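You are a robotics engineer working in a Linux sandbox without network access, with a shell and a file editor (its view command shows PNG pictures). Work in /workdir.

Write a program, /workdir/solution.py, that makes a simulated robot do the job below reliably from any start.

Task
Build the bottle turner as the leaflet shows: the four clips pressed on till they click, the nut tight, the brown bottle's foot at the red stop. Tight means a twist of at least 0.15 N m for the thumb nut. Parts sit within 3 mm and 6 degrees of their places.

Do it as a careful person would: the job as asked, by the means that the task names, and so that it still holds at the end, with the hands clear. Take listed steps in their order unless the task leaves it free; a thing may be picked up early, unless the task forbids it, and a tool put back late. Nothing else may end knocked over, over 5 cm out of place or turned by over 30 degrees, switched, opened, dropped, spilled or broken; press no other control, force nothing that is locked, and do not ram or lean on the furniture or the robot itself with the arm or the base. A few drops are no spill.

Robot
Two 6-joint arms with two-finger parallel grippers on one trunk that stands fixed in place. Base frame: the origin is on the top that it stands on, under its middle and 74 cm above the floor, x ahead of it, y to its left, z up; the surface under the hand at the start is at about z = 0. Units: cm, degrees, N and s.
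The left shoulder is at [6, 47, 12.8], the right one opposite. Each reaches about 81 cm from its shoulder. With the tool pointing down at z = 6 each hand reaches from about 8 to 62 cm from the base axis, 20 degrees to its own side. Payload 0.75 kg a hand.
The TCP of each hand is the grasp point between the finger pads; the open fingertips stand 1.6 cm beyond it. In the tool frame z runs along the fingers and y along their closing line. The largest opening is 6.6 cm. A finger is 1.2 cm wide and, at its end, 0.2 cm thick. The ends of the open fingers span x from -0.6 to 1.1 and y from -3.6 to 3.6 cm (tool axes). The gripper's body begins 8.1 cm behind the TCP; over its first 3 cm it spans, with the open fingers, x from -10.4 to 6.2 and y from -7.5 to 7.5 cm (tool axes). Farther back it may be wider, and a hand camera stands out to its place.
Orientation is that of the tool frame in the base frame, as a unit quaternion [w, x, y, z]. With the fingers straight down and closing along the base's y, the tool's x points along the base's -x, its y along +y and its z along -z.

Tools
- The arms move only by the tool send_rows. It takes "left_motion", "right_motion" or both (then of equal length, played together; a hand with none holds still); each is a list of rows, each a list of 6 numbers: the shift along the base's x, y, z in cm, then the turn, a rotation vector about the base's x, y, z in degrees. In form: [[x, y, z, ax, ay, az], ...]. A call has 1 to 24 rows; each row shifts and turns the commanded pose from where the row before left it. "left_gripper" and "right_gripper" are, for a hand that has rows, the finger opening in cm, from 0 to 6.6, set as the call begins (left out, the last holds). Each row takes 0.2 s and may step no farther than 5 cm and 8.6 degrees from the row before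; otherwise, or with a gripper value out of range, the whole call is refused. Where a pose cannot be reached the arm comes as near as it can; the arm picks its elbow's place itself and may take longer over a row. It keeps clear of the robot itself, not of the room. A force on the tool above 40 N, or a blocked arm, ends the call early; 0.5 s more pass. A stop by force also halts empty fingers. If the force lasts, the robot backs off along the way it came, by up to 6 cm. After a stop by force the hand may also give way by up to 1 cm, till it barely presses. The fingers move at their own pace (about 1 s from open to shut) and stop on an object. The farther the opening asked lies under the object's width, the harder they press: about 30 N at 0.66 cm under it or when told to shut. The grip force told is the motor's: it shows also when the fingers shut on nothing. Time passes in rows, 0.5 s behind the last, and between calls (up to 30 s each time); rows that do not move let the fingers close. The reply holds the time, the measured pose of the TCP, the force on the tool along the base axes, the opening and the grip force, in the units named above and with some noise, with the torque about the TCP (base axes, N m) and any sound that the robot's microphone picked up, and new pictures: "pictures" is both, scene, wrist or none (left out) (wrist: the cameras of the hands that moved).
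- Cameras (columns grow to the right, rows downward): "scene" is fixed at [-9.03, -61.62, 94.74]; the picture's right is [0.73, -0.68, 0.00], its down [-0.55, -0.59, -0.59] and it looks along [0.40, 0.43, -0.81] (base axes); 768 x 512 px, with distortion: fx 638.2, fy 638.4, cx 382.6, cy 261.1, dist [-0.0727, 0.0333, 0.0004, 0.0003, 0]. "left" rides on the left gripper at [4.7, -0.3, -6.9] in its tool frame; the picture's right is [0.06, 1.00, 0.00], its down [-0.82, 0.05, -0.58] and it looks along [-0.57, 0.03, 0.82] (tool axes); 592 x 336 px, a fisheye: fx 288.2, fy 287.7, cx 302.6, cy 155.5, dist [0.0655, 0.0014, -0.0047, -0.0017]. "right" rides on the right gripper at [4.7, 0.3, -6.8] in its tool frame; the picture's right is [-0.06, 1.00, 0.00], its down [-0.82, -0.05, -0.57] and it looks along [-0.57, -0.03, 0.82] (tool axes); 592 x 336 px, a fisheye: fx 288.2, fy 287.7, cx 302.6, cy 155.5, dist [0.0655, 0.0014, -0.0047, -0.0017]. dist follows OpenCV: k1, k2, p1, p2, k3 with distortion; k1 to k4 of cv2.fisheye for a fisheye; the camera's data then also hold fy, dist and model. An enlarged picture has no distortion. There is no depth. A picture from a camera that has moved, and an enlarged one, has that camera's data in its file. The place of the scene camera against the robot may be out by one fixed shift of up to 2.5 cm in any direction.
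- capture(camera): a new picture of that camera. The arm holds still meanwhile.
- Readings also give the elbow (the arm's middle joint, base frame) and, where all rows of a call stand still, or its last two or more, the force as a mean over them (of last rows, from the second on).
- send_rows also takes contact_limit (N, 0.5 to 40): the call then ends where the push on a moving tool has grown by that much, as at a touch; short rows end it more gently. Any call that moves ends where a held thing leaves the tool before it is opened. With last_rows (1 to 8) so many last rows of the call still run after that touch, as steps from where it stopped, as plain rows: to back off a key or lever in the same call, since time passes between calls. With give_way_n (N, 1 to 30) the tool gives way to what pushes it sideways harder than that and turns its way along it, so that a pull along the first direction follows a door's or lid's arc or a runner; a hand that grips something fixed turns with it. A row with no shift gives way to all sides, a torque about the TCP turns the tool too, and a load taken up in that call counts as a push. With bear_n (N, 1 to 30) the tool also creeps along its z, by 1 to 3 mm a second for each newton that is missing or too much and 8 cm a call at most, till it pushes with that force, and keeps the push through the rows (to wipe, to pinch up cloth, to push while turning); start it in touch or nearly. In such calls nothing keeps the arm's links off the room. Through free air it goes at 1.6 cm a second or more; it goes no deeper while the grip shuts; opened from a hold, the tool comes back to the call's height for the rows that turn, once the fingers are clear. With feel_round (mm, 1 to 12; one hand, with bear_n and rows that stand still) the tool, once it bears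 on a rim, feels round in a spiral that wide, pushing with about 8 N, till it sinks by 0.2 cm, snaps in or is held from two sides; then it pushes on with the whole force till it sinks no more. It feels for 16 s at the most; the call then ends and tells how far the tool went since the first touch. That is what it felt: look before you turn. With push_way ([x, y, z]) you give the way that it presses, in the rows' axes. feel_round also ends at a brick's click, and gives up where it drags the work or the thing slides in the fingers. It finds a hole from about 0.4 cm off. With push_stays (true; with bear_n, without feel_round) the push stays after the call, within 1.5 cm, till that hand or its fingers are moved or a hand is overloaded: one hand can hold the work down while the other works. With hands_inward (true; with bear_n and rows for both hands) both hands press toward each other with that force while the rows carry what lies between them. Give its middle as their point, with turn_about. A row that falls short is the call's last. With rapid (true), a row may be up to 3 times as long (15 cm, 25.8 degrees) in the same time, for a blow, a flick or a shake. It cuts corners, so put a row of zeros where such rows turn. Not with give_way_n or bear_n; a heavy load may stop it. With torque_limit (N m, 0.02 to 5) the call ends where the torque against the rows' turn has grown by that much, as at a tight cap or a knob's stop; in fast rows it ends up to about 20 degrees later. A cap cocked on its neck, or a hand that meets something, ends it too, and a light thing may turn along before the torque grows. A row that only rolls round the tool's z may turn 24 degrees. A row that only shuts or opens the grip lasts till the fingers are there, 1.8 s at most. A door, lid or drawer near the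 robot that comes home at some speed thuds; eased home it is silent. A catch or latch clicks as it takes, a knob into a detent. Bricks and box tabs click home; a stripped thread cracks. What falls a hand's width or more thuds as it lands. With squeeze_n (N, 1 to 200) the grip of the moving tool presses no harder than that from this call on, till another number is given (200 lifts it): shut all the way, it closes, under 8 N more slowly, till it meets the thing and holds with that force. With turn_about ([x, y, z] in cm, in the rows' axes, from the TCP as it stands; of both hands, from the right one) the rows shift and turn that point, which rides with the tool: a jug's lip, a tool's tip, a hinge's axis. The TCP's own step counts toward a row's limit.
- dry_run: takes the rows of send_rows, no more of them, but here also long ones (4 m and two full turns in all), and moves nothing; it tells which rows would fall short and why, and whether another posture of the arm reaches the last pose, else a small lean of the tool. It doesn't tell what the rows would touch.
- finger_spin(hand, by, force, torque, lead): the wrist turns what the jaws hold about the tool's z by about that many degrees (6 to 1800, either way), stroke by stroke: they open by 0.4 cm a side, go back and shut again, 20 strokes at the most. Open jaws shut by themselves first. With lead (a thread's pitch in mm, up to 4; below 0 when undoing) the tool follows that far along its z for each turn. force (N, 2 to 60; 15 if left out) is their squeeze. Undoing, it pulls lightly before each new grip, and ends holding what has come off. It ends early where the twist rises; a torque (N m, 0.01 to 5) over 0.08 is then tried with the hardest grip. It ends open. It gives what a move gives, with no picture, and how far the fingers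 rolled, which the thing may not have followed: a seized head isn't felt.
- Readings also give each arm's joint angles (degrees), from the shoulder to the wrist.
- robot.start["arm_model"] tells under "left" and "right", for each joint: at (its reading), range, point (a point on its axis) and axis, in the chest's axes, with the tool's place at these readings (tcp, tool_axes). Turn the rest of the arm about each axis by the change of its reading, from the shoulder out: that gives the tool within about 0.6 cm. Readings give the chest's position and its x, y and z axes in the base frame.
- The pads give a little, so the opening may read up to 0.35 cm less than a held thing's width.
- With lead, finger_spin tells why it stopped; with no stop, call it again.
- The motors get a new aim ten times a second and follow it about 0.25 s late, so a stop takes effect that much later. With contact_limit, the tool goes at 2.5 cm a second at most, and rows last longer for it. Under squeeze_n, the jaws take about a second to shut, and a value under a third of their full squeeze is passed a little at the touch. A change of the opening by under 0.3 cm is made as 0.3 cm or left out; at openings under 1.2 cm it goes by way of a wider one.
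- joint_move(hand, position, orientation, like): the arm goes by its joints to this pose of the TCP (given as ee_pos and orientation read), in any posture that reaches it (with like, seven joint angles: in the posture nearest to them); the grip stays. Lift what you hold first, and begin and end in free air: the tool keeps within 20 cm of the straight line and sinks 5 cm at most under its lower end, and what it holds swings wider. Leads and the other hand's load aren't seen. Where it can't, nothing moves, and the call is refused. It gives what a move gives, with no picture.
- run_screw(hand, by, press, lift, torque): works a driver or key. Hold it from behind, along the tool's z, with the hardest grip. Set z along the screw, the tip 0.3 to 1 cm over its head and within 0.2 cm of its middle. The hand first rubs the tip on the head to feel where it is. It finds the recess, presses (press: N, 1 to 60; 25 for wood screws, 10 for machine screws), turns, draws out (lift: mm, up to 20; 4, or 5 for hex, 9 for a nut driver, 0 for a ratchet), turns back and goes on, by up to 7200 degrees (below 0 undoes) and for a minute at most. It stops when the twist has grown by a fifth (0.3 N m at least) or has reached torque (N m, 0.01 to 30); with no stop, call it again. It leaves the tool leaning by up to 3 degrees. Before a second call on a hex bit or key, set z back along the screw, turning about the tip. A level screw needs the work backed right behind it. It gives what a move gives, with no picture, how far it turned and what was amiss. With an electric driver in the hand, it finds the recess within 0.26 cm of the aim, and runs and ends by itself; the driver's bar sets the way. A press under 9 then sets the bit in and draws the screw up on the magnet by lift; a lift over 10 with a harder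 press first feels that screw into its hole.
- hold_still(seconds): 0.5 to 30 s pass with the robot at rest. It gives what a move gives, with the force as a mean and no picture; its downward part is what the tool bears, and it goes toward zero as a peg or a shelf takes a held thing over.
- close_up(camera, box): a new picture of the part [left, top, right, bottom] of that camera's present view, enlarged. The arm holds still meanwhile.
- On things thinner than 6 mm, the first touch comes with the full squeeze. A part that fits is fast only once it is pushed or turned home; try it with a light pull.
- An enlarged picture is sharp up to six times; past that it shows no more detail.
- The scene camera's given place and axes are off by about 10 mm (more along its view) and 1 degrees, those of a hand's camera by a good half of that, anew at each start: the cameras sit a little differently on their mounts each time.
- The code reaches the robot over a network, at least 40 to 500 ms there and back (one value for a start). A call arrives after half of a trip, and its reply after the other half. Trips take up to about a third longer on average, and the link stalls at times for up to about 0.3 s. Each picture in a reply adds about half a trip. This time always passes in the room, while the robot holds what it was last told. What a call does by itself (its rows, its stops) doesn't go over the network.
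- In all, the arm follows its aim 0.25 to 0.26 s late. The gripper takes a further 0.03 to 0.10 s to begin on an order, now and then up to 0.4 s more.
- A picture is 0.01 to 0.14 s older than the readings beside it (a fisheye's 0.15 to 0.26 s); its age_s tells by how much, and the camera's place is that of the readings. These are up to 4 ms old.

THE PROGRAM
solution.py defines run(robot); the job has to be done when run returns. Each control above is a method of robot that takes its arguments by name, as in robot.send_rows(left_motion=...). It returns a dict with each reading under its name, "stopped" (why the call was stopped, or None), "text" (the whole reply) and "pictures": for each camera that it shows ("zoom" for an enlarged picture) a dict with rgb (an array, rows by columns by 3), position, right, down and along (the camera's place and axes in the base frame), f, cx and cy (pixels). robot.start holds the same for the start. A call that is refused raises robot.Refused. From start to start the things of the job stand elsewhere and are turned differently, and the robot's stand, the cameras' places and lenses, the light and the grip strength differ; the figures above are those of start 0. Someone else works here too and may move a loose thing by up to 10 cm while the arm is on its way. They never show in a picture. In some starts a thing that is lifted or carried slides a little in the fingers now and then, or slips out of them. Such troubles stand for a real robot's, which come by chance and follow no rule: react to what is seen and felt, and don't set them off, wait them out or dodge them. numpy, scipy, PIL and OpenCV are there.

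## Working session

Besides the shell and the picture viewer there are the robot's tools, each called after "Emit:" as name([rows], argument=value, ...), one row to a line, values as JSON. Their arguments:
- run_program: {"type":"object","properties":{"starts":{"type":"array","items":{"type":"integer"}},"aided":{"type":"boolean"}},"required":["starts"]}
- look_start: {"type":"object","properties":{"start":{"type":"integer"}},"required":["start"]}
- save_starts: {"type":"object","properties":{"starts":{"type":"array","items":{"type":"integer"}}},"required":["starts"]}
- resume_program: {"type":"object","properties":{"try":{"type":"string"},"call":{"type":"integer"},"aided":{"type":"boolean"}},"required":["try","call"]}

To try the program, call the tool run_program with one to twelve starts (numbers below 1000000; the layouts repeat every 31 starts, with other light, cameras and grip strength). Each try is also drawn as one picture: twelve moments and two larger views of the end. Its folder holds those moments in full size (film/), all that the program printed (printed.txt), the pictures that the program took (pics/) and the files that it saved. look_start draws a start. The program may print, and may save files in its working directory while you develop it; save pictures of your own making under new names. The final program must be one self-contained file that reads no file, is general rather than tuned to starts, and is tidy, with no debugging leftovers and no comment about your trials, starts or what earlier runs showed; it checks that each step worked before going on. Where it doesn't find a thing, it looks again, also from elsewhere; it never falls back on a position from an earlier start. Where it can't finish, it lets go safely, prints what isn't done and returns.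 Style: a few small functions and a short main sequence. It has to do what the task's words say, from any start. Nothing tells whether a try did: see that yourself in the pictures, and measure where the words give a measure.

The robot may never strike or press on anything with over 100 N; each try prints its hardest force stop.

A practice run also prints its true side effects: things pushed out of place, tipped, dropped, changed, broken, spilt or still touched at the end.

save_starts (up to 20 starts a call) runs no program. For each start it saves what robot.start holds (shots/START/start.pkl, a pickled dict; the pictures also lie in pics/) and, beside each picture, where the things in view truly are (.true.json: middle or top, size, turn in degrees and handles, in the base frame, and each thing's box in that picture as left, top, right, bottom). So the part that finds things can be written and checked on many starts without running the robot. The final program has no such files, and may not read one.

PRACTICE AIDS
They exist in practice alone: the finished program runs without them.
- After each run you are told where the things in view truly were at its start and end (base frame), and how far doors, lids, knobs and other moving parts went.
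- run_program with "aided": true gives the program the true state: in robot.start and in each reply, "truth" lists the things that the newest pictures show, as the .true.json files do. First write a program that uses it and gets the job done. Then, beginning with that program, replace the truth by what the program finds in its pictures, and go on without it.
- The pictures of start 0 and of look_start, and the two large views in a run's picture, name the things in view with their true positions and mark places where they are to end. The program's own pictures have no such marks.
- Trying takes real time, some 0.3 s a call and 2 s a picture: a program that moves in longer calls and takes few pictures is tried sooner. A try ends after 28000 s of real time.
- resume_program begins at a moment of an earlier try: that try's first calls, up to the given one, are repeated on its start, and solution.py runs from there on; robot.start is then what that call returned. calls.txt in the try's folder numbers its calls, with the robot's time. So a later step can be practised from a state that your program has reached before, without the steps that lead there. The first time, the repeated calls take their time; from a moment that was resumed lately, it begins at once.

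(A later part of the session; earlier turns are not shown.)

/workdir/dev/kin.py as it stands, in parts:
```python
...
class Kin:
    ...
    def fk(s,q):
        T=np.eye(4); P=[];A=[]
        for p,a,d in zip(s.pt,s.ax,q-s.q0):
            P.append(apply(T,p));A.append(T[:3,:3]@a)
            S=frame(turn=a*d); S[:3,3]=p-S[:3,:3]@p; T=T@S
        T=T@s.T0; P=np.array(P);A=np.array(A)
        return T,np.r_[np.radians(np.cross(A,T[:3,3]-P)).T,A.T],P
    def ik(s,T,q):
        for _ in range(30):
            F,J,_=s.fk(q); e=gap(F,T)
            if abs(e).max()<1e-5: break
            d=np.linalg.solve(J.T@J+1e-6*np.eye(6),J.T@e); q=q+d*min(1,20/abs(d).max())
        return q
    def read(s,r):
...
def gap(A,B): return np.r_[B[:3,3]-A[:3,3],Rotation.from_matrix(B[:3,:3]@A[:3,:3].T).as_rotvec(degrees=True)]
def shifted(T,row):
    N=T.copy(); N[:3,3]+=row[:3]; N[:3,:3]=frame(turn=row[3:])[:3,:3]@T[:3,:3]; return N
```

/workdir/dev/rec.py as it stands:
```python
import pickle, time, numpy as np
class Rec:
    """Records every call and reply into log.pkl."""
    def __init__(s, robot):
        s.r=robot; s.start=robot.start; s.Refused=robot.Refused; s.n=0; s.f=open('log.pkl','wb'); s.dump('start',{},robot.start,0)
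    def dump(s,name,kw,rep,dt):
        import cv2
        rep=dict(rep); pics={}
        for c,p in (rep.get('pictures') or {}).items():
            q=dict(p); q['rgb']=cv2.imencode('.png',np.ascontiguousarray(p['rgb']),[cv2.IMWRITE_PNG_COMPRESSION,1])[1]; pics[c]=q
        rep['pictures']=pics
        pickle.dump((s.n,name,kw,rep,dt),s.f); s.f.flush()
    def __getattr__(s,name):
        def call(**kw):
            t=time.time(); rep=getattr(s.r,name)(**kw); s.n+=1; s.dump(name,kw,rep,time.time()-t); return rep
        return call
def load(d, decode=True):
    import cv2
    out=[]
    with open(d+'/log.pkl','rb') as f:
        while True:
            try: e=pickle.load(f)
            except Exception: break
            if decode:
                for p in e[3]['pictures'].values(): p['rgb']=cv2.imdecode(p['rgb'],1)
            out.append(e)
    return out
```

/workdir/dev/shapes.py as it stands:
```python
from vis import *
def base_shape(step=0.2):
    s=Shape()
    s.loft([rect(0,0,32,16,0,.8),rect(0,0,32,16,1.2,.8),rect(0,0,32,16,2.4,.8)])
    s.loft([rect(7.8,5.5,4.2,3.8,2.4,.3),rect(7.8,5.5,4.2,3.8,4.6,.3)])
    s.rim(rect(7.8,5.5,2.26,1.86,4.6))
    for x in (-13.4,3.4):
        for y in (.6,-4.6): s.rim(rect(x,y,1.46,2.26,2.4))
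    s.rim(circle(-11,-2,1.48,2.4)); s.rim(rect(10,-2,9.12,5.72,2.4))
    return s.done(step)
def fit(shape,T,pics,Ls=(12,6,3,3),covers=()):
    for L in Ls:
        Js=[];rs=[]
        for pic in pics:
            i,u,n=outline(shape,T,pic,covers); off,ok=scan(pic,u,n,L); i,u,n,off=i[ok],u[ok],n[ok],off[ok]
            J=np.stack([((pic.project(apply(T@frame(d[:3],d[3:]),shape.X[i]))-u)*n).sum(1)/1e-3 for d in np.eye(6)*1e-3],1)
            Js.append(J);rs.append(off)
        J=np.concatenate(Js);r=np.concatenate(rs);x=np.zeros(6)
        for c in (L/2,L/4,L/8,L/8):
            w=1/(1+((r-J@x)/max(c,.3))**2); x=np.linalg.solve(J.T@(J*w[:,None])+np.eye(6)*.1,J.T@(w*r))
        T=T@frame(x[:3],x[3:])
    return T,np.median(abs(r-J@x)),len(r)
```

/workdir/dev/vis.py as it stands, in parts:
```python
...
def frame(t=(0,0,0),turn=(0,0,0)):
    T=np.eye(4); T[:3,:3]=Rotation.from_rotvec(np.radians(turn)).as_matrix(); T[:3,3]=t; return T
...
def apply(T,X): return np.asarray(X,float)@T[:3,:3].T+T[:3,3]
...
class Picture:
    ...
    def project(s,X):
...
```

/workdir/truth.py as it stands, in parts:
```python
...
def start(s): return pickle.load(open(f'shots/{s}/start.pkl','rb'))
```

```bash
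cd /workdir
cd dev; cat > arm.py <<'E'
from kin import *
DOWN=frame(turn=(0,180,0))
def tool(pos,yaw=0,tilt=0):
    """camera on the -x side at yaw 0; positive tilt leans the wrist to the camera's side"""
    return frame(pos,(0,0,yaw))@frame(turn=(0,-tilt,0))@DOWN
class Arm(Kin):
    def __init__(s,robot,side):
        super().__init__(robot.start,side); s.robot=robot; s.note(robot.start); s.cmd=s.T.copy()
        s.x=np.array([[0,h] for h in (.15,1.2,.5,.1,.25,.1)]); s.P=np.array([np.diag([.5,h/2])**2 for h in s.x[:,1]]); s.log=[]
    def note(s,r):
        s.r=r; s.q=s.read(r)[0]; s.T=s.fk(s.q)[0]
    def send(s,qs,dead=0.03,**kw):
        rows=[];cmd=s.cmd;prev=s.q;q0=s.q
        for q in qs:
            if q is not prev: way=np.sign(q-prev)*(abs(q-prev)>dead)
            qc=q+s.x[:,0]+way*s.x[:,1]; N=s.fk(qc)[0]; g=gap(cmd,N)
            n=int(max(np.linalg.norm(g[:3])/4.9,np.linalg.norm(g[3:])/8.4))+1
            rows+=[list(g/n)]*n; cmd=N; prev=q
        for k in range(0,len(rows),24):
            r=getattr(s.robot,'send_rows')(**{s.side+'_motion':rows[k:k+24]},**kw)
        s.cmd=cmd; s.note(r); moved=s.q-q0
        for j in range(6):
            s.P[j]+=np.diag([1,1])*(abs(moved).max()*.004+.01)**2*s.x[j,1]**2*4
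            if way[j]*moved[j]>0.05:
                h=np.array([1,way[j]]); k=s.P[j]@h/(h@s.P[j]@h+(.03+.08*s.x[j,1])**2)
                s.x[j]+=k*(qc[j]-s.q[j]-h@s.x[j]); s.P[j]-=np.outer(k,h@s.P[j])
        s.last=(way,qc-s.q,moved)
        return r
    def go(s,T,step=3,**kw):
        g=gap(s.T,T); n=int(max(np.linalg.norm(g[:3])/step,np.linalg.norm(g[3:])/7))+1
        qs=[];q=s.q
        for k in range(1,n+1): q=s.ik(shifted(s.T,g*k/n),q); qs.append(q)
        return s.send(qs,**kw)
    def settle(s,T,tol=.03,n=6,verbose=False):
        for k in range(n):
            s.go(T); g=gap(s.T,T)
            if verbose: print('  ',k,g.round(2),'way',s.last[0].astype(int),'e',s.last[1].round(2),'mv',s.last[2].round(2))
            if np.linalg.norm(g[:3])<tol and np.linalg.norm(g[3:])<.3: break
        return k+1,g
E
cd ..; cat > solution.py <<'E'
import numpy as np, sys, time
sys.path.insert(0,'/workdir/dev')
from rec import Rec
from arm import *
np.set_printoptions(precision=2,suppress=True,linewidth=200)
def run(robot):
    robot=Rec(robot); t0=time.time()
    T=robot.start['truth']; get=lambda n:[t for t in T if t['name']==n]
    L=Arm(robot,'left');R=Arm(robot,'right')
    R.go(tool([30,-35,25]))
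    b=get('turner base')[0]; B=frame([*b['centre'][:2],0],[0,0,b['yaw']])
    rng=np.random.default_rng(0)
    for P in (tool(apply(B,[-13.4,.6,9]),0),tool(apply(B,[3.4,-4.6,9]),-90,30)):
        L.go(frame([0,0,8])@P); print('far',L.settle(P,verbose=True))
        for k in range(6):
            Q=frame(rng.normal(0,.2,3))@P; print('near',L.settle(Q,verbose=True))
        print(L.x.T)
    L.go(tool([30,25,20]))
    for A in (L,R):
        for w in (6.6,4.5,3,1.5,0):
            A.go(A.T,**{A.side+'_gripper':w}); A.note(robot.hold_still(seconds=1)); robot.close_up(camera=A.side,box=[130,0,466,336])
        A.go(A.T,**{A.side+'_gripper':6.6})
    def shots(A,c,size,z,views):
        for yaw,tilt in views:
            P=tool([c[0],c[1],z],yaw,tilt); P=P@frame([0,0,0]); d=(z-c[2])*np.tan(np.radians(25+tilt)); P[:2,3]-=d*np.array([np.cos(np.radians(yaw)),np.sin(np.radians(yaw))])
            A.go(P); A.settle(P,.3,2)
            p=Picture(robot.capture(camera=A.side)['pictures'][A.side]); u=p.project(np.array(c)); h=min(160,size*288/np.linalg.norm(p.T[:3,3]-c))
            u=np.clip(u,h,[592-h,336-h])
            robot.close_up(camera=A.side,box=[int(v) for v in (*(u-h),*(u+h))])
    t=get('bearing block')[1]; shots(L,t['centre'],4.5,9,[(t['yaw']+90,0),(t['yaw']+130,20),(t['yaw']+10,25)])
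    t=get('bearing clip')[0]; shots(L,t['centre'],3.3,8,[(t['yaw']+90,0),(t['yaw']+130,25),(t['yaw']+10,25)])
    L.go(tool([30,30,20]))
    t=get('hopper post')[0]; c=np.array(t['centre']); c[2]=12.5; shots(R,c,3.3,18,[(0,0),(45,25),(-45,25)])
    t=get('stop peg')[0]; c=np.array(t['centre']); c[2]=6; shots(R,c,5,17,[(0,10)])
    print(time.time()-t0)
E
```

```text
(no output)
```

Emit:
run_program(starts=[0], aided=true)

```text
start 0: the program crashed; ended at 95 s after 85 calls; force stops 0; side effects: none; picture: runs/007_start0/film.png
truly, at the start (base frame, cm): turner base middle [36.8, -5.3, 2.3], turned -107.0 degrees; bearing block middle [26.9, 39.8, 2.5], turned -71.0 degrees; bearing block middle [30.4, 29.8, 2.5], turned -123.0 degrees; bearing block middle [19.7, 9.9, 2.5], turned -57.0 degrees; bearing block middle [29.7, 16.4, 2.5], turned -88.0 degrees; roller middle [41.4, 28.9, 2.3], turned -85.0 degrees; roller middle [47.8, 29.5, 2.3], turned -85.0 degrees; small brown bottle middle [51.8, -45.1, 3.7], turned -122.0 degrees; stop peg middle [33.5, -28.7, 4.7], turned 99.0 degrees; hopper post middle [34.6, -35.3, 7.2], turned -81.0 degrees; hopper arm middle [26.0, -39.0, 0.6], turned -164.0 degrees; sand hopper middle [35.9, -43.0, 3.7], turned 99.0 degrees; catch pan middle [18.9, -27.0, 1.5], turned -78.0 degrees; bearing clip middle [17.1, 37.3, 0.7], turned -64.0 degrees; bearing clip middle [23.5, 31.6, 0.7], turned -100.0 degrees; bearing clip middle [17.1, 14.8, 0.7], turned -121.0 degrees
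truly, at the end (base frame, cm): turner base middle [36.8, -5.3, 2.3], turned -107.0 degrees; bearing block middle [26.9, 39.8, 2.5], turned -71.0 degrees; bearing block middle [30.4, 29.8, 2.5], turned -123.0 degrees; bearing block middle [19.7, 9.9, 2.5], turned -57.0 degrees; bearing block middle [29.7, 16.4, 2.5], turned -88.0 degrees; roller middle [41.4, 28.9, 2.3], turned -85.0 degrees; roller middle [47.8, 29.5, 2.3], turned -85.0 degrees; small brown bottle middle [51.8, -45.1, 3.7], turned -122.0 degrees; stop peg middle [33.5, -28.7, 4.7], turned 99.0 degrees; hopper post middle [34.6, -35.3, 7.2], turned -81.0 degrees; hopper arm middle [26.0, -39.0, 0.6], turned -164.0 degrees; sand hopper middle [35.9, -43.0, 3.7], turned 99.0 degrees; catch pan middle [18.9, -27.0, 1.5], turned -78.0 degrees; bearing clip middle [17.1, 37.3, 0.7], turned -64.0 degrees; bearing clip middle [23.5, 31.6, 0.7], turned -100.0 degrees; bearing clip middle [17.1, 14.8, 0.7], turned -121.0 degrees
45] mv [ 0.01 -0.    0.22  0.   -0.58  0.19]
   2 [-0.02  0.02  0.06  0.22  0.12 -0.02] way [ 0  1 -1  1  1  1] e [ 0.55  0.29 -0.66 -1.84 -0.22  1.49] mv [-0.01 -0.    0.07  0.17  0.09 -0.02]
   3 [-0.03  0.    0.09  0.18  0.09 -0.03] way [ 0  1 -1 -1  1  1] e [ 0.57  0.26 -0.67 -1.8  -0.06  1.49] mv [-0.02  0.02  0.01  0.01  0.02 -0.  ]
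   4 [ 0.12 -0.15  0.07 -0.5  -0.38  0.04] way [ 0  0 -1 -1  1  1] e [ 0.55 -1.   -0.35 -1.6  -1.14  1.09] mv [ 0.03  0.02 -0.32 -0.2   1.08  0.4 ]
   5 [ 0.09 -0.1   0.02 -0.36 -0.21  0.15] way [ 0  0  1  1 -1 -1] e [ 0.54 -0.99  0.54 -1.68 -1.84  1.08] mv [ 0.   -0.01 -0.03  0.02 -0.13 -0.18]
near (6, array([ 0.09, -0.1 ,  0.02, -0.36, -0.21,  0.15]))
   0 [-0.01 -0.07  0.05  0.04  0.22  0.22] way [-1  1 -1  1 -1 -1] e [ 0.4   0.38 -0.71 -1.75 -1.22  1.49] mv [-0.38 -0.01  0.01  0.17 -0.4  -0.71]
   1 [ 0.04 -0.09  0.05 -0.2  -0.01  0.34] way [ 0  1 -1  0  1  1] e [ 0.59  0.26 -0.42 -1.73 -0.92  1.63] mv [-0.01  0.12 -0.29  0.02  0.51  0.03]
   2 [ 0.1   0.01 -0.03 -0.11  0.02  0.39] way [ 1  0 -1 -1 -1  1] e [ 0.65 -1.   -0.28 -1.68 -1.7   1.55] mv [ 0.1   0.02 -0.17 -0.01  0.04  0.08]
   3 [ 0.01  0.08 -0.12  0.08  0.13  0.1 ] way [-1  0  1  0 -1  1] e [ 0.32 -0.99  0.68 -1.61 -1.5   1.31] mv [-0.   -0.01 -0.09 -0.11 -0.2   0.29]
   4 [ 0.06  0.02 -0.01 -0.04  0.02  0.06] way [-1  0  1  1 -1  0] e [ 0.31 -0.99  0.5  -1.67 -1.49  1.21] mv [ 0.01 -0.    0.19  0.03 -0.03  0.03]
   5 [ 0.02 -0.   -0.01 -0.09  0.12  0.1 ] way [-1  0  0  1 -1 -1] e [ 0.33 -0.98  0.09 -1.57 -1.5   1.17] mv [-0.02 -0.01 -0.   -0.1   0.01 -0.02]
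near (6, array([ 0.02, -0.  , -0.01, -0.09,  0.12,  0.1 ]))
[[ 0.54 -1.    0.07 -1.69 -1.1   1.24]
 [ 0.16  1.25  0.42 -0.04  0.34  0.07]]
Traceback (most recent call last):
  File "solution.py", line 21, in run
    A.go(A.T,**{A.side+'_gripper':w}); A.note(robot.hold_still(seconds=1)); robot.close_up(camera=A.side,box=[130,0,466,336])
    ~~~~^^^^^^^^^^^^^^^^^^^^^^^^^^^^^
  File "/workdir/dev/arm.py", line 33, in go
    return s.send(qs,**kw)
           ~~~~~~^^^^^^^^^
  File "/workdir/dev/arm.py", line 16, in send
    qc=q+s.x[:,0]+way*s.x[:,1]; N=s.fk(qc)[0]; g=gap(cmd,N)
                  ^^^
UnboundLocalError: cannot access local variable 'way' where it is not associated with a value
```

```bash
cd /workdir; grep -v near runs/007_start0/printed.txt | head -62 | cut -c1-190 | sed 's/  */ /g'
```

```text
 0 [ 0.07 -0.24 0.84 -0.55 -0.69 0.1 ] way [-1 1 1 0 -1 -1] e [-0.15 0.32 -0.49 -0.15 0.35 -0.02] mv [ -0.34 -0.31 16.4 0.11 -15.76 -0.5 ]
 1 [ 0.01 -0.19 0.63 -0.57 -0.42 -0.01] way [ 1 -1 -1 -1 1 1] e [ 0.15 -1.58 -1.29 -0.03 0.67 0.1 ] mv [ 0.07 -0.03 -0.36 -0.22 0.23 0.2 ]
 2 [ 0.04 0.06 0.23 -0.2 -0.3 0.01] way [ 1 -1 -1 1 1 1] e [ 0.1 -1.56 -0.95 0.07 0.41 0.07] mv [ 0.15 -0.02 -0.73 0.16 0.39 0.11]
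 3 [ 0.02 -0.02 0.39 0.04 -0.16 0.03] way [-1 -1 1 -1 -1 0] e [-0.17 -1.25 -1. -0.19 0.92 0.08] mv [-0.09 -0.3 0.84 0.05 -0.8 -0.12]
 4 [ 0.06 -0.07 0.14 -0.09 -0.29 0.11] way [ 1 -1 -1 -1 1 1] e [ 0.18 -1.29 -1.34 -0.19 0.54 0.27] mv [-0.01 -0.08 -0.33 0.01 0.59 -0.08]
 5 [ 0.07 -0.06 0.07 -0.1 -0.29 0.04] way [ 1 -1 -1 -1 0 1] e [ 0.17 -1.29 -1.34 -0.19 0.49 0.19] mv [ 0.01 -0.02 -0.1 -0. 0.12 0.08]
far (6, array([ 0.07, -0.06, 0.07, -0.1 , -0.29, 0.04]))
 0 [ 0.04 -0.08 0.13 -0.06 -0.13 0.05] way [ 1 1 -1 -1 1 1] e [ 0.16 0.85 -1.62 -0.1 0.71 0.22] mv [ 0. -0.03 -0.1 -0.1 -0.02 0. ]
 1 [ 0.02 0. 0.04 0.07 -0.03 0.07] way [ 1 1 -1 -1 1 1] e [ 0.13 0.83 -1.51 -0.14 0.69 0.21] mv [ 0.03 0.02 -0.2 0.01 0.02 0.01]
 2 [ 0.01 0. 0.02 0.07 -0.02 0.07] way [ 0 1 -1 -1 1 1] e [-0.02 0.83 -1.48 -0.13 0.65 0.21] mv [-0.01 0.01 -0.05 -0. 0.04 -0. ]
 0 [-0.08 -0.01 -0.22 0.23 0.14 0.06] way [ 1 1 -1 -1 1 1] e [ 0.22 0.99 -1.31 -0.12 0.53 0.27] mv [-0.02 0. -0.37 -0.01 0.14 -0. ]
 1 [-0.07 -0. -0.19 0.23 0.13 0.06] way [ 1 1 1 -1 0 1] e [ 0.21 0.95 -0.74 -0.13 0.64 0.27] mv [ 0.01 0.03 0. 0.01 -0.03 0. ]
 2 [-0.06 -0. -0.16 0.21 0.1 0.07] way [ 1 1 1 -1 0 1] e [ 0.2 0.93 -0.77 -0.13 0.65 0.27] mv [ 0.01 0.03 0.02 0. -0.01 0. ]
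 3 [-0.01 -0.05 -0.04 0.07 -0.03 0.07] way [ 1 1 1 -1 1 1] e [ 0.2 0.91 -0.96 -0.14 0.59 0.27] mv [ 0. 0.01 0.2 0. -0.02 0. ]
 4 [-0.07 -0.01 -0.01 0.22 0.11 0.06] way [ 1 1 -1 -1 1 1] e [ 0.2 0.9 -1.57 -0.13 0.85 0.27] mv [-0.01 0.01 0.05 -0.01 -0.26 -0. ]
 5 [-0.06 -0.01 0.01 0.17 0.15 0.1 ] way [ 1 1 -1 -1 1 1] e [ 0.17 0.91 -1.62 -0.07 0.89 0.26] mv [ 0.03 -0.01 0.05 -0.06 -0.04 0.01]
 0 [-0.06 -0.05 -0.06 -0.05 -0.02 0.17] way [-1 1 1 0 -1 -1] e [-0.12 0.76 -0.73 0.02 0.52 0.11] mv [-0.43 0.06 0.17 -0.01 0.05 -0.51]
 1 [-0.01 -0.08 -0.03 -0.16 -0.11 0.09] way [ 1 0 1 0 -1 1] e [ 0.18 -0.28 -0.74 0.02 0.44 0.26] mv [ 0.02 -0. 0.06 -0. 0.08 0.11]
 2 [ 0.12 -0.1 0.24 -0.13 -0.37 0.08] way [ 1 0 1 0 -1 1] e [ 0.16 -0.24 -1.29 -0.18 0.84 0.31] mv [ 0.02 -0.03 0.58 0.21 -0.39 -0. ]
 3 [-0.04 -0.04 -0.14 0.01 0.05 0.1 ] way [ 1 0 -1 -1 1 1] e [ 0.17 -0.17 -1.25 -0.04 0.37 0.31] mv [-0. -0.07 -0.61 -0.21 0.3 0. ]
 4 [ 0.02 -0.08 0.04 -0.12 -0.05 0.12] way [ 1 1 1 0 -1 1] e [ 0.14 0.83 -1.12 0.05 0.81 0.3 ] mv [ 0.02 0.02 0.33 -0.02 -0.19 0.01]
 5 [ 0.07 0. 0.07 0.13 -0.21 0.05] way [ 0 1 -1 1 0 1] e [ 0.01 0.81 -1.56 -0.17 0.76 0.29] mv [-0.02 0.02 0.01 0.29 -0.11 0.01]
 0 [-0.21 -0.15 0.01 0.13 0.02 -0.03] way [ 1 -1 1 -1 1 1] e [ 0.42 -1.25 -1.04 -0.14 0.62 0.45] mv [ 0.38 -0.3 0.13 -0.17 0.01 0.48]
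 1 [-0.02 -0.03 0.14 0.05 0.2 -0.03] way [ 1 0 -1 -1 1 1] e [ 0.25 -0.11 -1.84 0.03 1.01 0.19] mv [ 0.3 -0.11 0.43 -0.19 -0.39 0.33]
 2 [ 0.04 0.03 0.13 0.25 0.01 -0.07] way [ 0 1 -1 1 1 -1] e [ 0.05 0.9 -1.83 -0.21 1.01 -0.07] mv [-0.02 -0. -0.01 0.28 -0. -0.01]
 3 [ 0.06 -0.02 -0.02 0.09 -0.13 -0.07] way [ 0 1 -1 -1 1 -1] e [ 0.06 0.9 -1.54 -0.22 0.51 -0.07] mv [-0.01 0. -0.29 -0. 0.5 -0. ]
 4 [-0.02 0.05 -0.03 0.27 0.13 -0.06] way [ 0 1 -1 -1 1 -1] e [ 0.05 0.91 -1.6 -0.14 0.84 -0.08] mv [ 0.01 -0.01 -0. -0.08 -0.3 0. ]
 5 [-0.02 0.04 -0.02 0.26 0.11 -0.08] way [ 0 1 -1 -1 1 -1] e [ 0.07 0.89 -1.59 -0.17 0.82 -0.07] mv [-0.02 0.02 -0.01 0.02 0.01 -0. ]
 0 [ 0.12 0.03 -0.08 -0.23 -0.14 -0.08] way [ 1 -1 1 -1 -1 1] e [ 0.12 -1.31 -0.73 -0.03 0.34 0.01] mv [ 0.27 -0.23 0.79 -0.14 -0.03 0.3 ]
 1 [ 0.11 -0.01 -0.11 -0.23 -0.15 -0.01] way [-1 -1 1 1 -1 -1] e [-0.27 -1.27 -0.74 -0.08 0.34 -0.15] mv [-0.04 -0.08 0.08 0.01 0. -0.11]
 2 [ 0.02 -0.13 0.04 -0.3 -0.06 -0. ] way [-1 0 1 1 -1 -1] e [-0.16 -0.23 -1.02 0.04 0.64 -0.09] mv [-0.11 -0.01 0.31 -0.12 -0.3 -0.1 ]
 3 [ 0.04 -0.07 -0.02 -0.15 -0.09 -0.01] way [ 0 0 -1 1 -1 0] e [ 0.03 -0.19 -1.47 -0.09 0.54 0.04] mv [ 0.01 -0.03 -0.06 0.13 0.01 -0. ]
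 4 [ 0.01 -0.07 -0.05 -0.16 0.01 0.01] way [ 0 1 -1 0 -1 0] e [ 0.02 0.84 -1.46 0.03 0.56 0.04] mv [ 0.01 -0.02 -0.03 -0.09 -0.01 0. ]
 5 [ 0.01 -0.06 -0.06 -0.15 0.04 0.01] way [ 0 1 -1 1 -1 0] e [ 0.01 0.83 -1.43 0.02 0.57 0.04] mv [ 0.01 0.01 -0.03 -0.01 -0.01 0. ]
 0 [ 0.1 0.02 -0.28 0.25 0.38 0.03] way [-1 1 -1 1 1 -1] e [-0.31 1.36 -1.94 0.01 0.85 -0.21] mv [-0.08 0.06 -0.89 0.01 0.31 -0.1 ]
 1 [ 0.01 -0.04 -0.11 0.06 0.24 0.02] way [-1 1 -1 1 1 -1] e [-0.24 1.49 -1.9 0.03 0.88 -0.14] mv [-0.12 0.29 -0.18 -0.02 0.13 -0.1 ]
 2 [-0.02 -0. 0.07 -0.04 0.13 0.01] way [ 0 1 -1 1 1 0] e [-0.02 1.3 -1.74 0.02 0.87 0.01] mv [-0.01 0.32 -0.23 0.01 0.06 -0. ]
 3 [-0.02 0.09 0.14 0.1 -0.02 -0.01] way [ 0 0 -1 1 1 0] e [-0.02 -0.18 -1.57 -0.19 0.89 0.02] mv [-0. 0.19 -0.2 0.21 0. -0.01]
 4 [ 0.1 -0.1 -0.01 -0.19 -0.16 -0.01] way [ 0 -1 1 -1 1 0] e [-0.02 -1.14 -1.16 -0.06 0.58 0.01] mv [-0.01 -0.34 0.33 -0.09 0.32 0. ]
 5 [ 0.06 -0.03 0.08 -0.1 -0.06 0.01] way [ 0 1 -1 0 -1 0] e [-0.03 1.33 -1.84 -0.07 0.77 0.01] mv [ 0.01 0.12 -0.04 -0.02 -0.2 0. ]
[[-0. 0.05 -1.3 -0.1 0.71 0.04]
 [ 0.22 1.26 0.33 -0.03 -0.01 0.15]]
 0 [ 0.16 0.19 0.38 -0.92 -1.14 1.14] way [ 1 1 1 1 -1 -1] e [ 0.72 -0.1 1.07 -1.41 -1.61 1.1 ] mv [ 0.31 2.33 11.1 2.33 -12.77 -5.2 ]
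 1 [ 0.74 -0.35 1.54 -2.12 -2.33 1.06] way [ 1 -1 1 -1 -1 1] e [ 0.65 -2.62 1.17 -1.22 -1.93 0.97] mv [ 0.13 -0. 1.92 0.47 -0.3 -0.01]
 2 [ 0.72 -0.4 1.62 -1.72 -2.62 0.73] way [ 0 -1 1 -1 -1 1] e [ 0.35 -2.46 0.62 -1.82 -1.6 1.17] mv [-0.15 -0.16 0.58 0.61 -0.6 -0.2 ]
 3 [ 0.59 -0.2 0.13 -0.24 -1.51 0.69] way [ 1 -1 -1 -1 -1 1] e [ 0.72 -2.27 0.03 -1.64 -1.3 1.16] mv [ 0.07 -1.44 0.05 -0.18 -0.48 0.02]
 4 [ 0.34 -0.36 0.24 -0.81 -0.35 1.04] way [ 1 1 -1 -1 -1 1] e [ 0.7 0.13 -0.02 -1.78 -1.33 1.18] mv [ 0.04 -0.02 0.05 -1.32 -0.13 -0.02]
 5 [ 0.15 -0.42 0.24 -0.83 -0.09 1.24] way [ 0 1 -1 -1 -1 1] e [ 0.42 0.08 0.06 -1.78 -1.53 1.57] mv [-0.17 0.04 -0.08 -0.08 0.03 -0.39]
far (6, array([ 0.15, -0.42, 0.24, -0.83, -0.09, 1.24]))
 0 [ 0.15 -0.48 0.29 -0.78 -0.09 0.86] way [ 0 -1 1 0 -1 1] e [ 0.39 -2.07 0.1 -1.61 -1.13 1.22] mv [-0.18 -0.44 0.94 0.08 -0.58 0. ]
 1 [ 0.21 -0.41 0.24 -0.72 0.09 1.04] way [ 1 1 -1 -1 -1 1] e [ 0.74 0.26 -0.71 -1.64 -1.19 1.3 ] mv [ 0.11 -0.01 -0.06 -0.09 -0.06 -0.09]
 2 [ 0.1 -0.08 -0.15 -0.2 0.44 1.02] way [ 1 1 -1 0 -1 1] e [ 0.66 0.13 -0.25 -1.41 -1.29 1.12] mv [ 0.09 0.13 -0.81 -0.12 0.01 0.18]
 3 [-0.41 -0.3 -0.08 -0.03 -0.23 -0.13] way [-1 1 0 1 -1 1] e [ 0.4 0.16 0.27 -1.81 -1.27 1.66] mv [-0.66 0.11 -0.01 0.51 -0.01 0.4 ]
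 4 [ 0.09 -0.1 0.01 -0.25 -0.17 0.28] way [ 1 1 0 -1 -1 1] e [ 0.72 0.16 0.23 -1.73 -1.29 1.37] mv [ 0.58 0.04 0.03 -0.31 0.01 0.3 ]
 5 [ 0.11 -0.09 0.03 -0.26 -0.19 0.3 ] way [ 0 1 -1 -1 -1 1] e [ 0.54 0.14 -0.26 -1.76 -1.3 1.37] mv [ 0.02 0.02 -0.02 0. 0.01 0.01]
 0 [ 0.45 -0.51 0.16 -1.28 -0.79 0.87] way [ 0 1 -1 -1 1 1] e [ 0.54 0.42 -0.7 -1.78 -0.87 1.61] mv [ 0. 0.49 -1.12 -0.19 1.89 0.1 ]
 1 [ 0.15 -0.22 0.05 -0.58 -0.11 0.39] way [ 0 1 -1 -1 -1 1] e [ 0.51 0.41 -0.6 -1.51 -1.48 1.32] mv [ 0.03 0.16 -0.26 -0.29 -0.98 0.31]
 2 [ 0.02 -0.14 0.1 -0.42 -0.03 0.04] way [ 0 1 -1 1 -1 1] e [ 0.53 0.32 -0.54 -1.38 -1.55 1.03] mv [-0.02 0.15 -0.11 -0.1 -0.3 0.3 ]
 3 [-0.08 0.07 -0.14 0.14 0.26 0.01] way [ 0 0 -1 1 -1 -1] e [ 0.52 -0.98 -0.25 -1.49 -1.32 0.86] mv [ 0.01 0.02 -0.32 0.11 -0.32 -0.11]
 4 [ 0.28 -0.29 0.35 -0.95 -0.37 0.42] way [ 0 0 1 1 1 -1] e [ 0.43 -0.97 0.4 -1.39 -0.75 0.95] mv [ 0.08 -0.01 0.62 -0.02 0.72 -0.11]
 5 [ 0.16 -0.07 0.22 -0.15 -0.27 0.03] way [-1 0 -1 1 -1 1] e [ 0.29 -0.96 -0.84 -1.78 -1.22 1.24] mv [-0.04 -0.01 0.03 0.39 -0.8 0. ]
 0 [ 0.05 -0.09 0.08 -0.37 -0.01 0.11] way [-1 -1 1 -1 -1 -1] e [ 0.31 -2.27 0.62 -1.4 -1.6 0.81] mv [-0.02 -0.23 0.47 -0.29 -0.18 -0.09]
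```

```bash
cd /workdir; sed -i 's/if q is not prev: way=/way=/' dev/arm.py; cat > solution.py <<'E'
import numpy as np, sys, time
sys.path.insert(0,'/workdir/dev')
from rec import Rec
from arm import *
np.set_printoptions(precision=2,suppress=True,linewidth=200)
def run(robot):
    robot=Rec(robot)
    L=Arm(robot,'left')
    def step(rows,**kw):
        for row in rows: L.cmd=shifted(L.cmd,np.array(row,float))
        L.note(robot.send_rows(left_motion=rows,**kw)); qc=L.ik(L.cmd,L.q)
        print('qc',qc-L.q0,'q',L.q-L.q0,'e',qc-L.q,'gap',gap(L.T,L.cmd),'t',L.r['clock'])
    for k in range(3): step([[0]*6])
    print('down'); step([[0,0,-2,0,0,0]]*4)
    for k in range(4): step([[0]*6])
    print('ramp')
    for k in range(24): step([[0,0,-.05,0,0,0]])
    print('wiggle')
    for k in range(4): step([[0,0,.02,0,0,0]]);step([[0,0,-.02,0,0,0]])
    print('ramp up')
    for k in range(24): step([[0,0,.05,0,0,0]])
E
```

```text
(no output)
```

Emit:
run_program(starts=[0])

```text
start 0: the program ran to its end; ended at 65 s after 64 calls; force stops 0; side effects: none; picture: runs/008_start0/film.png
truly, at the start (base frame, cm): turner base middle [36.8, -5.3, 2.3], turned -107.0 degrees; bearing block middle [26.9, 39.8, 2.5], turned -71.0 degrees; bearing block middle [30.4, 29.8, 2.5], turned -123.0 degrees; bearing block middle [19.7, 9.9, 2.5], turned -57.0 degrees; bearing block middle [29.7, 16.4, 2.5], turned -88.0 degrees; roller middle [41.4, 28.9, 2.3], turned -85.0 degrees; roller middle [47.8, 29.5, 2.3], turned -85.0 degrees; small brown bottle middle [51.8, -45.1, 3.7], turned -122.0 degrees; stop peg middle [33.5, -28.7, 4.7], turned 99.0 degrees; hopper post middle [34.6, -35.3, 7.2], turned -81.0 degrees; hopper arm middle [26.0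, -39.0, 0.6], turned -164.0 degrees; sand hopper middle [35.9, -43.0, 3.7], turned 99.0 degrees; catch pan middle [18.9, -27.0, 1.5], turned -78.0 degrees; bearing clip middle [17.1, 37.3, 0.7], turned -64.0 degrees; bearing clip middle [23.5, 31.6, 0.7], turned -100.0 degrees; bearing clip middle [17.1, 14.8, 0.7], turned -121.0 degrees
truly, at the end (base frame, cm): turner base middle [36.8, -5.3, 2.3], turned -107.0 degrees; bearing block middle [26.9, 39.8, 2.5], turned -71.0 degrees; bearing block middle [30.4, 29.8, 2.5], turned -123.0 degrees; bearing block middle [19.7, 9.9, 2.5], turned -57.0 degrees; bearing block middle [29.7, 16.4, 2.5], turned -88.0 degrees; roller middle [41.4, 28.9, 2.3], turned -85.0 degrees; roller middle [47.8, 29.5, 2.3], turned -85.0 degrees; small brown bottle middle [51.8, -45.1, 3.7], turned -122.0 degrees; stop peg middle [33.5, -28.7, 4.7], turned 99.0 degrees; hopper post middle [34.6, -35.3, 7.2], turned -81.0 degrees; hopper arm middle [26.0, -39.0, 0.6], turned -164.0 degrees; sand hopper middle [35.9, -43.0, 3.7], turned 99.0 degrees; catch pan middle [18.9, -27.0, 1.5], turned -78.0 degrees; bearing clip middle [17.1, 37.3, 0.7], turned -64.0 degrees; bearing clip middle [23.5, 31.6, 0.7], turned -100.0 degrees; bearing clip middle [17.1, 14.8, 0.7], turned -121.0 degrees
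 [ -0.06   0.3   16.39   0.11 -16.67  -0.02] e [ 0.06  0.59 -1.16 -0.12  0.59  0.02] gap [ 0.19 -0.26  0.13  0.09 -0.08 -0.06] t 51.9
qc [  0.     0.87  15.16  -0.01 -15.98   0.  ] q [ -0.05   0.29  16.35   0.1  -16.58  -0.02] e [ 0.06  0.58 -1.19 -0.11  0.6   0.02] gap [ 0.19 -0.26  0.15  0.06 -0.09 -0.06] t 52.9
qc [  0.     0.85  15.09  -0.01 -15.9    0.  ] q [ -0.05   0.29  16.3    0.1  -16.54  -0.02] e [ 0.05  0.56 -1.21 -0.11  0.64  0.02] gap [ 0.2  -0.25  0.17  0.07 -0.09 -0.05] t 53.9
qc [  0.     0.83  15.02  -0.01 -15.81  -0.  ] q [ -0.05   0.32  16.08   0.1  -16.34  -0.02] e [ 0.05  0.51 -1.06 -0.11  0.53  0.02] gap [ 0.18 -0.23  0.14  0.05 -0.1  -0.06] t 54.9
qc [  0.     0.81  14.95  -0.01 -15.72  -0.  ] q [ -0.05   0.32  16.02   0.1  -16.28  -0.02] e [ 0.05  0.49 -1.06 -0.12  0.56  0.02] gap [ 0.17 -0.22  0.16  0.06 -0.1  -0.05] t 55.9
qc [  0.     0.8   14.89  -0.01 -15.64  -0.  ] q [ -0.05   0.33  15.96   0.12 -16.26  -0.02] e [ 0.05  0.47 -1.08 -0.13  0.63  0.02] gap [ 0.17 -0.21  0.18  0.09 -0.09 -0.05] t 56.9
qc [  0.     0.78  14.82  -0.01 -15.55  -0.  ] q [ -0.05   0.33  15.97   0.11 -16.26  -0.02] e [ 0.05  0.45 -1.16 -0.13  0.71  0.02] gap [ 0.17 -0.21  0.23  0.08 -0.1  -0.06] t 57.9
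qc [  0.     0.76  14.75  -0.01 -15.46  -0.  ] q [ -0.05   0.29  15.98   0.12 -16.15  -0.02] e [ 0.06  0.47 -1.23 -0.13  0.69  0.02] gap [ 0.19 -0.25  0.26  0.02 -0.15 -0.06] t 58.9
qc [  0.     0.74  14.68  -0.01 -15.38  -0.  ] q [ -0.06   0.31  15.89   0.12 -16.07  -0.02] e [ 0.06  0.43 -1.21 -0.13  0.69  0.02] gap [ 0.18 -0.24  0.28  0.01 -0.15 -0.06] t 59.9
qc [  0.     0.73  14.61  -0.01 -15.29  -0.  ] q [ -0.05   0.3   15.87   0.12 -16.07  -0.02] e [ 0.05  0.43 -1.26 -0.13  0.78  0.02] gap [ 0.18 -0.23  0.31  0.03 -0.14 -0.06] t 60.9
qc [  0.     0.71  14.54  -0.01 -15.2   -0.  ] q [ -0.05   0.3   15.77   0.13 -15.77  -0.02] e [ 0.05  0.41 -1.23 -0.14  0.57  0.02] gap [ 0.22 -0.27  0.31 -0.12 -0.26 -0.05] t 61.9
qc [  0.     0.69  14.47  -0.01 -15.11  -0.  ] q [ -0.02   0.29  15.66   0.12 -15.76  -0.01] e [ 0.02  0.4  -1.19 -0.13  0.65  0.01] gap [ 0.21 -0.22  0.29 -0.03 -0.19 -0.03] t 62.9
qc [  0.     0.67  14.4   -0.01 -15.03  -0.  ] q [ -0.04   0.31  15.49   0.11 -15.57  -0.02] e [ 0.04  0.37 -1.09 -0.12  0.54  0.02] gap [ 0.19 -0.23  0.27 -0.07 -0.21 -0.05] t 63.9
qc [  0.     0.66  14.33  -0.01 -14.94  -0.  ] q [ -0.05   0.32  15.38   0.11 -15.48  -0.02] e [ 0.05  0.34 -1.06 -0.12  0.54  0.02] gap [ 0.17 -0.22  0.28 -0.07 -0.2  -0.05] t 65.0
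```

```bash
cd /workdir; cat $(ls -d runs/* | tail -1)/printed.txt | head -42 | sed 's/  */ /g'
```

```text
qc [ 0. 0.01 -0.02 -0.01 0.05 -0. ] q [ 0.03 0.01 -0.04 -0.18 -0.06 -0. ] e [-0.02 -0. 0.02 0.17 0.11 -0. ] gap [-0.06 0.01 -0.01 0. 0.21 0.01] t 1.0
qc [ 0. 0.01 -0.02 -0.01 0.05 -0. ] q [ 0.03 -0.02 0.05 -0.18 -0.14 -0. ] e [-0.03 0.03 -0.06 0.16 0.19 -0. ] gap [-0.05 0.01 0.01 0.03 0.23 0.01] t 2.0
qc [ 0. 0.01 -0.02 -0.01 0.05 -0. ] q [ 0.03 -0.01 0.05 -0.18 -0.14 -0. ] e [-0.03 0.02 -0.07 0.16 0.19 -0. ] gap [-0.05 0.01 0.02 0.02 0.22 0.01] t 3.0
down
qc [ 0. 0.66 14.33 -0.01 -14.94 -0. ] q [ 0.06 0.06 14.57 -0.18 -15.05 0.09] e [-0.06 0.59 -0.24 0.16 0.11 -0.09] gap [ 0.04 -0.07 -0.35 0.27 0.41 -0.01] t 4.7
qc [ 0. 0.66 14.33 -0.01 -14.94 -0. ] q [ 0.06 0.06 14.67 -0.17 -15.15 0.09] e [-0.06 0.59 -0.34 0.16 0.22 -0.09] gap [ 0.05 -0.07 -0.3 0.28 0.41 -0. ] t 5.7
qc [ 0. 0.66 14.33 -0.01 -14.94 -0. ] q [ 0.09 0.04 14.74 -0.19 -15.16 0.1 ] e [-0.09 0.61 -0.41 0.18 0.23 -0.1 ] gap [ 0.07 -0.09 -0.27 0.23 0.4 0.02] t 6.7
qc [ 0. 0.66 14.33 -0.01 -14.94 -0. ] q [ 0.08 0.06 14.76 -0.18 -15.15 0.1 ] e [-0.08 0.6 -0.43 0.17 0.21 -0.1 ] gap [ 0.08 -0.09 -0.25 0.2 0.36 0.01] t 7.7
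qc [ 0. 0.66 14.33 -0.01 -14.94 -0. ] q [ 0.1 0.07 14.77 -0.19 -15.15 0.1 ] e [-0.09 0.59 -0.45 0.17 0.21 -0.1 ] gap [ 0.09 -0.1 -0.24 0.17 0.35 0.02] t 8.7
ramp
qc [ 0. 0.67 14.4 -0.01 -15.03 -0. ] q [ 0.13 0.05 14.83 0.02 -15.17 0.1 ] e [-0.13 0.62 -0.43 -0.03 0.14 -0.1 ] gap [ 0.18 -0.05 -0.27 0.28 0.18 0.02] t 9.7
qc [ 0. 0.69 14.47 -0.01 -15.11 -0. ] q [ 0.12 0.06 14.84 0.03 -15.16 0.1 ] e [-0.12 0.64 -0.37 -0.04 0.04 -0.1 ] gap [ 0.18 -0.06 -0.31 0.27 0.15 0.01] t 10.7
qc [ 0. 0.71 14.54 -0.01 -15.2 -0. ] q [ 0.07 0.06 14.84 0.05 -15.16 0.01] e [-0.07 0.64 -0.3 -0.07 -0.04 -0.01] gap [ 0.16 -0.08 -0.35 0.28 0.13 0.05] t 11.7
qc [ 0. 0.73 14.61 -0.01 -15.29 -0. ] q [ 0.07 0.07 14.85 0.05 -15.17 0.01] e [-0.07 0.65 -0.24 -0.07 -0.12 -0.01] gap [ 0.16 -0.08 -0.4 0.27 0.13 0.05] t 12.8
qc [ 0. 0.74 14.68 -0.01 -15.38 -0. ] q [ 0.07 0.08 14.85 0.05 -15.18 0.01] e [-0.06 0.66 -0.17 -0.06 -0.2 -0.01] gap [ 0.15 -0.08 -0.44 0.27 0.13 0.05] t 13.8
qc [ 0. 0.76 14.75 -0.01 -15.46 -0. ] q [ 0.02 0.09 14.9 0.1 -15.44 -0. ] e [-0.02 0.67 -0.15 -0.11 -0.03 0. ] gap [ 0.09 -0.04 -0.46 0.46 0.22 0. ] t 14.8
qc [ 0. 0.78 14.82 -0.01 -15.55 -0. ] q [ 0.02 0.09 14.93 0.08 -15.49 -0. ] e [-0.02 0.69 -0.12 -0.1 -0.06 0. ] gap [ 0.09 -0.04 -0.49 0.47 0.24 0.01] t 15.8
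qc [ 0. 0.8 14.89 -0.01 -15.64 -0. ] q [ 0.03 0.1 15.01 0.1 -15.73 -0. ] e [-0.03 0.7 -0.13 -0.12 0.09 0. ] gap [ 0.07 0.01 -0.49 0.6 0.32 0.01] t 16.9
qc [ 0. 0.81 14.95 -0.01 -15.72 -0. ] q [ 0.04 0.09 15.25 0.11 -15.89 -0. ] e [-0.03 0.72 -0.3 -0.12 0.16 0. ] gap [ 0.11 -0.03 -0.42 0.54 0.27 0.01] t 17.9
qc [ 0. 0.83 15.02 -0.01 -15.81 -0. ] q [ 0.04 0.13 15.26 0.11 -15.87 -0. ] e [-0.04 0.71 -0.24 -0.12 0.06 0. ] gap [ 0.11 -0.03 -0.44 0.49 0.23 0.02] t 18.9
qc [ 0. 0.85 15.09 -0.01 -15.9 0. ] q [ 0.03 0.14 15.48 0.11 -16.05 -0. ] e [-0.03 0.71 -0.39 -0.12 0.15 0. ] gap [ 0.13 -0.06 -0.37 0.45 0.2 0.01] t 19.9
qc [ 0. 0.87 15.16 -0.01 -15.98 0. ] q [ 0.03 0.13 15.53 0.1 -16.19 -0. ] e [-0.03 0.74 -0.38 -0.12 0.2 0. ] gap [ 0.11 -0.04 -0.4 0.52 0.26 0.01] t 20.9
qc [ 0. 0.89 15.23 -0.01 -16.07 0. ] q [ 0.03 0.13 15.58 0.1 -16.25 -0. ] e [-0.03 0.76 -0.36 -0.11 0.18 0. ] gap [ 0.11 -0.05 -0.42 0.53 0.26 0.01] t 21.8
qc [ 0. 0.91 15.3 -0.01 -16.16 0. ] q [ -0. 0.15 15.65 0.09 -16.27 -0.01] e [ 0.01 0.76 -0.36 -0.1 0.11 0.01] gap [ 0.1 -0.08 -0.42 0.47 0.23 -0.02] t 22.8
qc [ 0. 0.93 15.36 -0.01 -16.25 0. ] q [ -0. 0.15 15.68 0.08 -16.37 -0.01] e [ 0.01 0.78 -0.32 -0.1 0.12 0.01] gap [ 0.09 -0.07 -0.45 0.52 0.28 -0.02] t 23.8
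qc [ 0. 0.95 15.43 -0.01 -16.33 0. ] q [ -0.02 0.15 15.98 0.08 -16.56 -0.01] e [ 0.02 0.8 -0.55 -0.09 0.23 0.01] gap [ 0.12 -0.13 -0.35 0.43 0.21 -0.03] t 24.8
qc [ 0. 0.97 15.5 -0.01 -16.42 0. ] q [ -0.05 0.13 16.08 0.1 -16.64 -0.02] e [ 0.05 0.84 -0.58 -0.11 0.22 0.02] gap [ 0.11 -0.15 -0.37 0.45 0.21 -0.05] t 25.8
qc [ 0. 0.98 15.57 -0.01 -16.51 0. ] q [ -0.05 0.14 16.09 0.1 -16.64 -0.02] e [ 0.06 0.84 -0.53 -0.11 0.14 0.02] gap [ 0.11 -0.16 -0.4 0.43 0.19 -0.06] t 26.8
qc [ 0. 1. 15.63 -0.01 -16.59 0. ] q [ -0.03 0.15 16.12 0.12 -16.74 -0.02] e [ 0.04 0.85 -0.49 -0.13 0.15 0.02] gap [ 0.12 -0.13 -0.42 0.48 0.21 -0.05] t 27.8
qc [ 0. 1.02 15.7 -0.01 -16.68 0. ] q [ -0.04 0.16 16.18 0.11 -16.77 -0.02] e [ 0.04 0.87 -0.48 -0.12 0.09 0.02] gap [ 0.12 -0.14 -0.44 0.45 0.2 -0.04] t 28.8
qc [ 0. 1.04 15.77 -0.01 -16.76 0. ] q [ -0.05 0.18 16.22 0.1 -16.85 -0.02] e [ 0.05 0.87 -0.45 -0.11 0.09 0.02] gap [ 0.1 -0.14 -0.45 0.46 0.22 -0.05] t 29.8
qc [ 0. 1.06 15.83 -0.01 -16.85 0. ] q [ -0.05 0.17 16.28 0.1 -16.88 -0.02] e [ 0.05 0.9 -0.45 -0.11 0.03 0.02] gap [ 0.12 -0.15 -0.48 0.45 0.2 -0.05] t 30.7
qc [ 0. 1.08 15.9 -0.01 -16.94 0. ] q [ -0.04 0.18 16.29 0.09 -16.95 -0.02] e [ 0.04 0.9 -0.4 -0.1 0.01 0.02] gap [ 0.11 -0.14 -0.51 0.47 0.24 -0.05] t 31.7
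qc [ 0. 1.1 15.96 -0.01 -17.02 0. ] q [ -0.04 0.21 16.33 0.09 -16.96 -0.02] e [ 0.04 0.9 -0.36 -0.1 -0.07 0.02] gap [ 0.12 -0.15 -0.53 0.43 0.21 -0.05] t 32.7
wiggle
qc [ 0. 1.1 15.94 -0.01 -16.99 0. ] q [ -0.05 0.2 16.38 0.09 -16.99 -0.02] e [ 0.05 0.9 -0.44 -0.1 -0. 0.02] gap [ 0.12 -0.16 -0.49 0.42 0.2 -0.05] t 33.7
qc [ 0. 1.1 15.96 -0.01 -17.02 0. ] q [ -0.05 0.23 16.38 0.09 -16.97 -0.02] e [ 0.05 0.87 -0.41 -0.1 -0.05 0.02] gap [ 0.12 -0.17 -0.48 0.39 0.17 -0.05] t 34.7
qc [ 0. 1.1 15.94 -0.01 -16.99 0. ] q [ -0.06 0.23 16.39 0.08 -16.97 -0.02] e [ 0.06 0.86 -0.45 -0.09 -0.02 0.02] gap [ 0.12 -0.18 -0.45 0.37 0.17 -0.06] t 35.7
qc [ 0. 1.1 15.96 -0.01 -17.02 0. ] q [ -0.06 0.24 16.43 0.1 -17.14 -0.02] e [ 0.06 0.87 -0.46 -0.11 0.12 0.02] gap [ 0.09 -0.14 -0.45 0.48 0.24 -0.06] t 36.7
qc [ 0. 1.1 15.94 -0.01 -16.99 0. ] q [ -0.05 0.23 16.48 0.08 -17.15 -0.02] e [ 0.05 0.87 -0.55 -0.1 0.16 0.02] gap [ 0.11 -0.16 -0.41 0.44 0.22 -0.05] t 37.7
qc [ 0. 1.1 15.96 -0.01 -17.02 0. ] q [ -0.06 0.28 16.43 0.1 -17.16 -0.02] e [ 0.06 0.82 -0.47 -0.12 0.14 0.02] gap [ 0.1 -0.13 -0.41 0.46 0.21 -0.06] t 38.7
qc [ 0. 1.1 15.94 -0.01 -16.99 0. ] q [ -0.06 0.28 16.45 0.1 -17.16 -0.02] e [ 0.06 0.81 -0.51 -0.11 0.17 0.02] gap [ 0.09 -0.14 -0.38 0.45 0.2 -0.06] t 39.7
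```

```bash
cd /workdir
cat > solution.py <<'E'
import numpy as np, sys, time
sys.path.insert(0,'/workdir/dev')
from rec import Rec
from arm import *
np.set_printoptions(precision=2,suppress=True,linewidth=200)
def run(robot):
    robot=Rec(robot); t0=time.time()
    T=robot.start['truth']; get=lambda n:[t for t in T if t['name']==n]
    L=Arm(robot,'left');R=Arm(robot,'right')
    R.go(tool([30,-35,25]))
    L.go(tool([30,25,20]))
    for A in (L,R):
        for w in (6.6,4.5,3,1.5,0):
            A.go(A.T,**{A.side+'_gripper':w}); A.note(robot.hold_still(seconds=1)); robot.close_up(camera=A.side,box=[130,0,466,336])
        A.go(A.T,**{A.side+'_gripper':6.6})
    def shots(A,c,size,z,views):
        for yaw,tilt in views:
            P=tool([c[0],c[1],z],yaw,tilt); d=(z-c[2])*np.tan(np.radians(25+tilt)); P[:2,3]-=d*np.array([np.cos(np.radians(yaw)),np.sin(np.radians(yaw))])
            A.go(P); A.settle(P,.3,2)
            p=Picture(robot.capture(camera=A.side)['pictures'][A.side]); u=p.project(np.array(c)); h=min(160,size*288/np.linalg.norm(p.T[:3,3]-c))
            u=np.clip(u,h,[592-h,336-h])
            robot.close_up(camera=A.side,box=[int(v) for v in (*(u-h),*(u+h))])
    t=get('bearing block')[1]; shots(L,t['centre'],4.5,9,[(t['yaw']+90,0),(t['yaw']+130,15),(t['yaw']+10,25)])
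    t=get('bearing clip')[1]; shots(L,t['centre'],3.3,8,[(t['yaw']+90,0),(t['yaw']+50,20),(t['yaw']+10,25)])
    L.go(tool([30,30,20]))
    t=get('hopper post')[0]; c=np.array(t['centre']); c[2]=12.5; shots(R,c,3.3,18,[(0,0),(45,25),(-45,25)])
    t=get('stop peg')[0]; c=np.array(t['centre']); c[2]=6; shots(R,c,5,17,[(0,0)])
    print(time.time()-t0)
E
```

```text
(no output)
```

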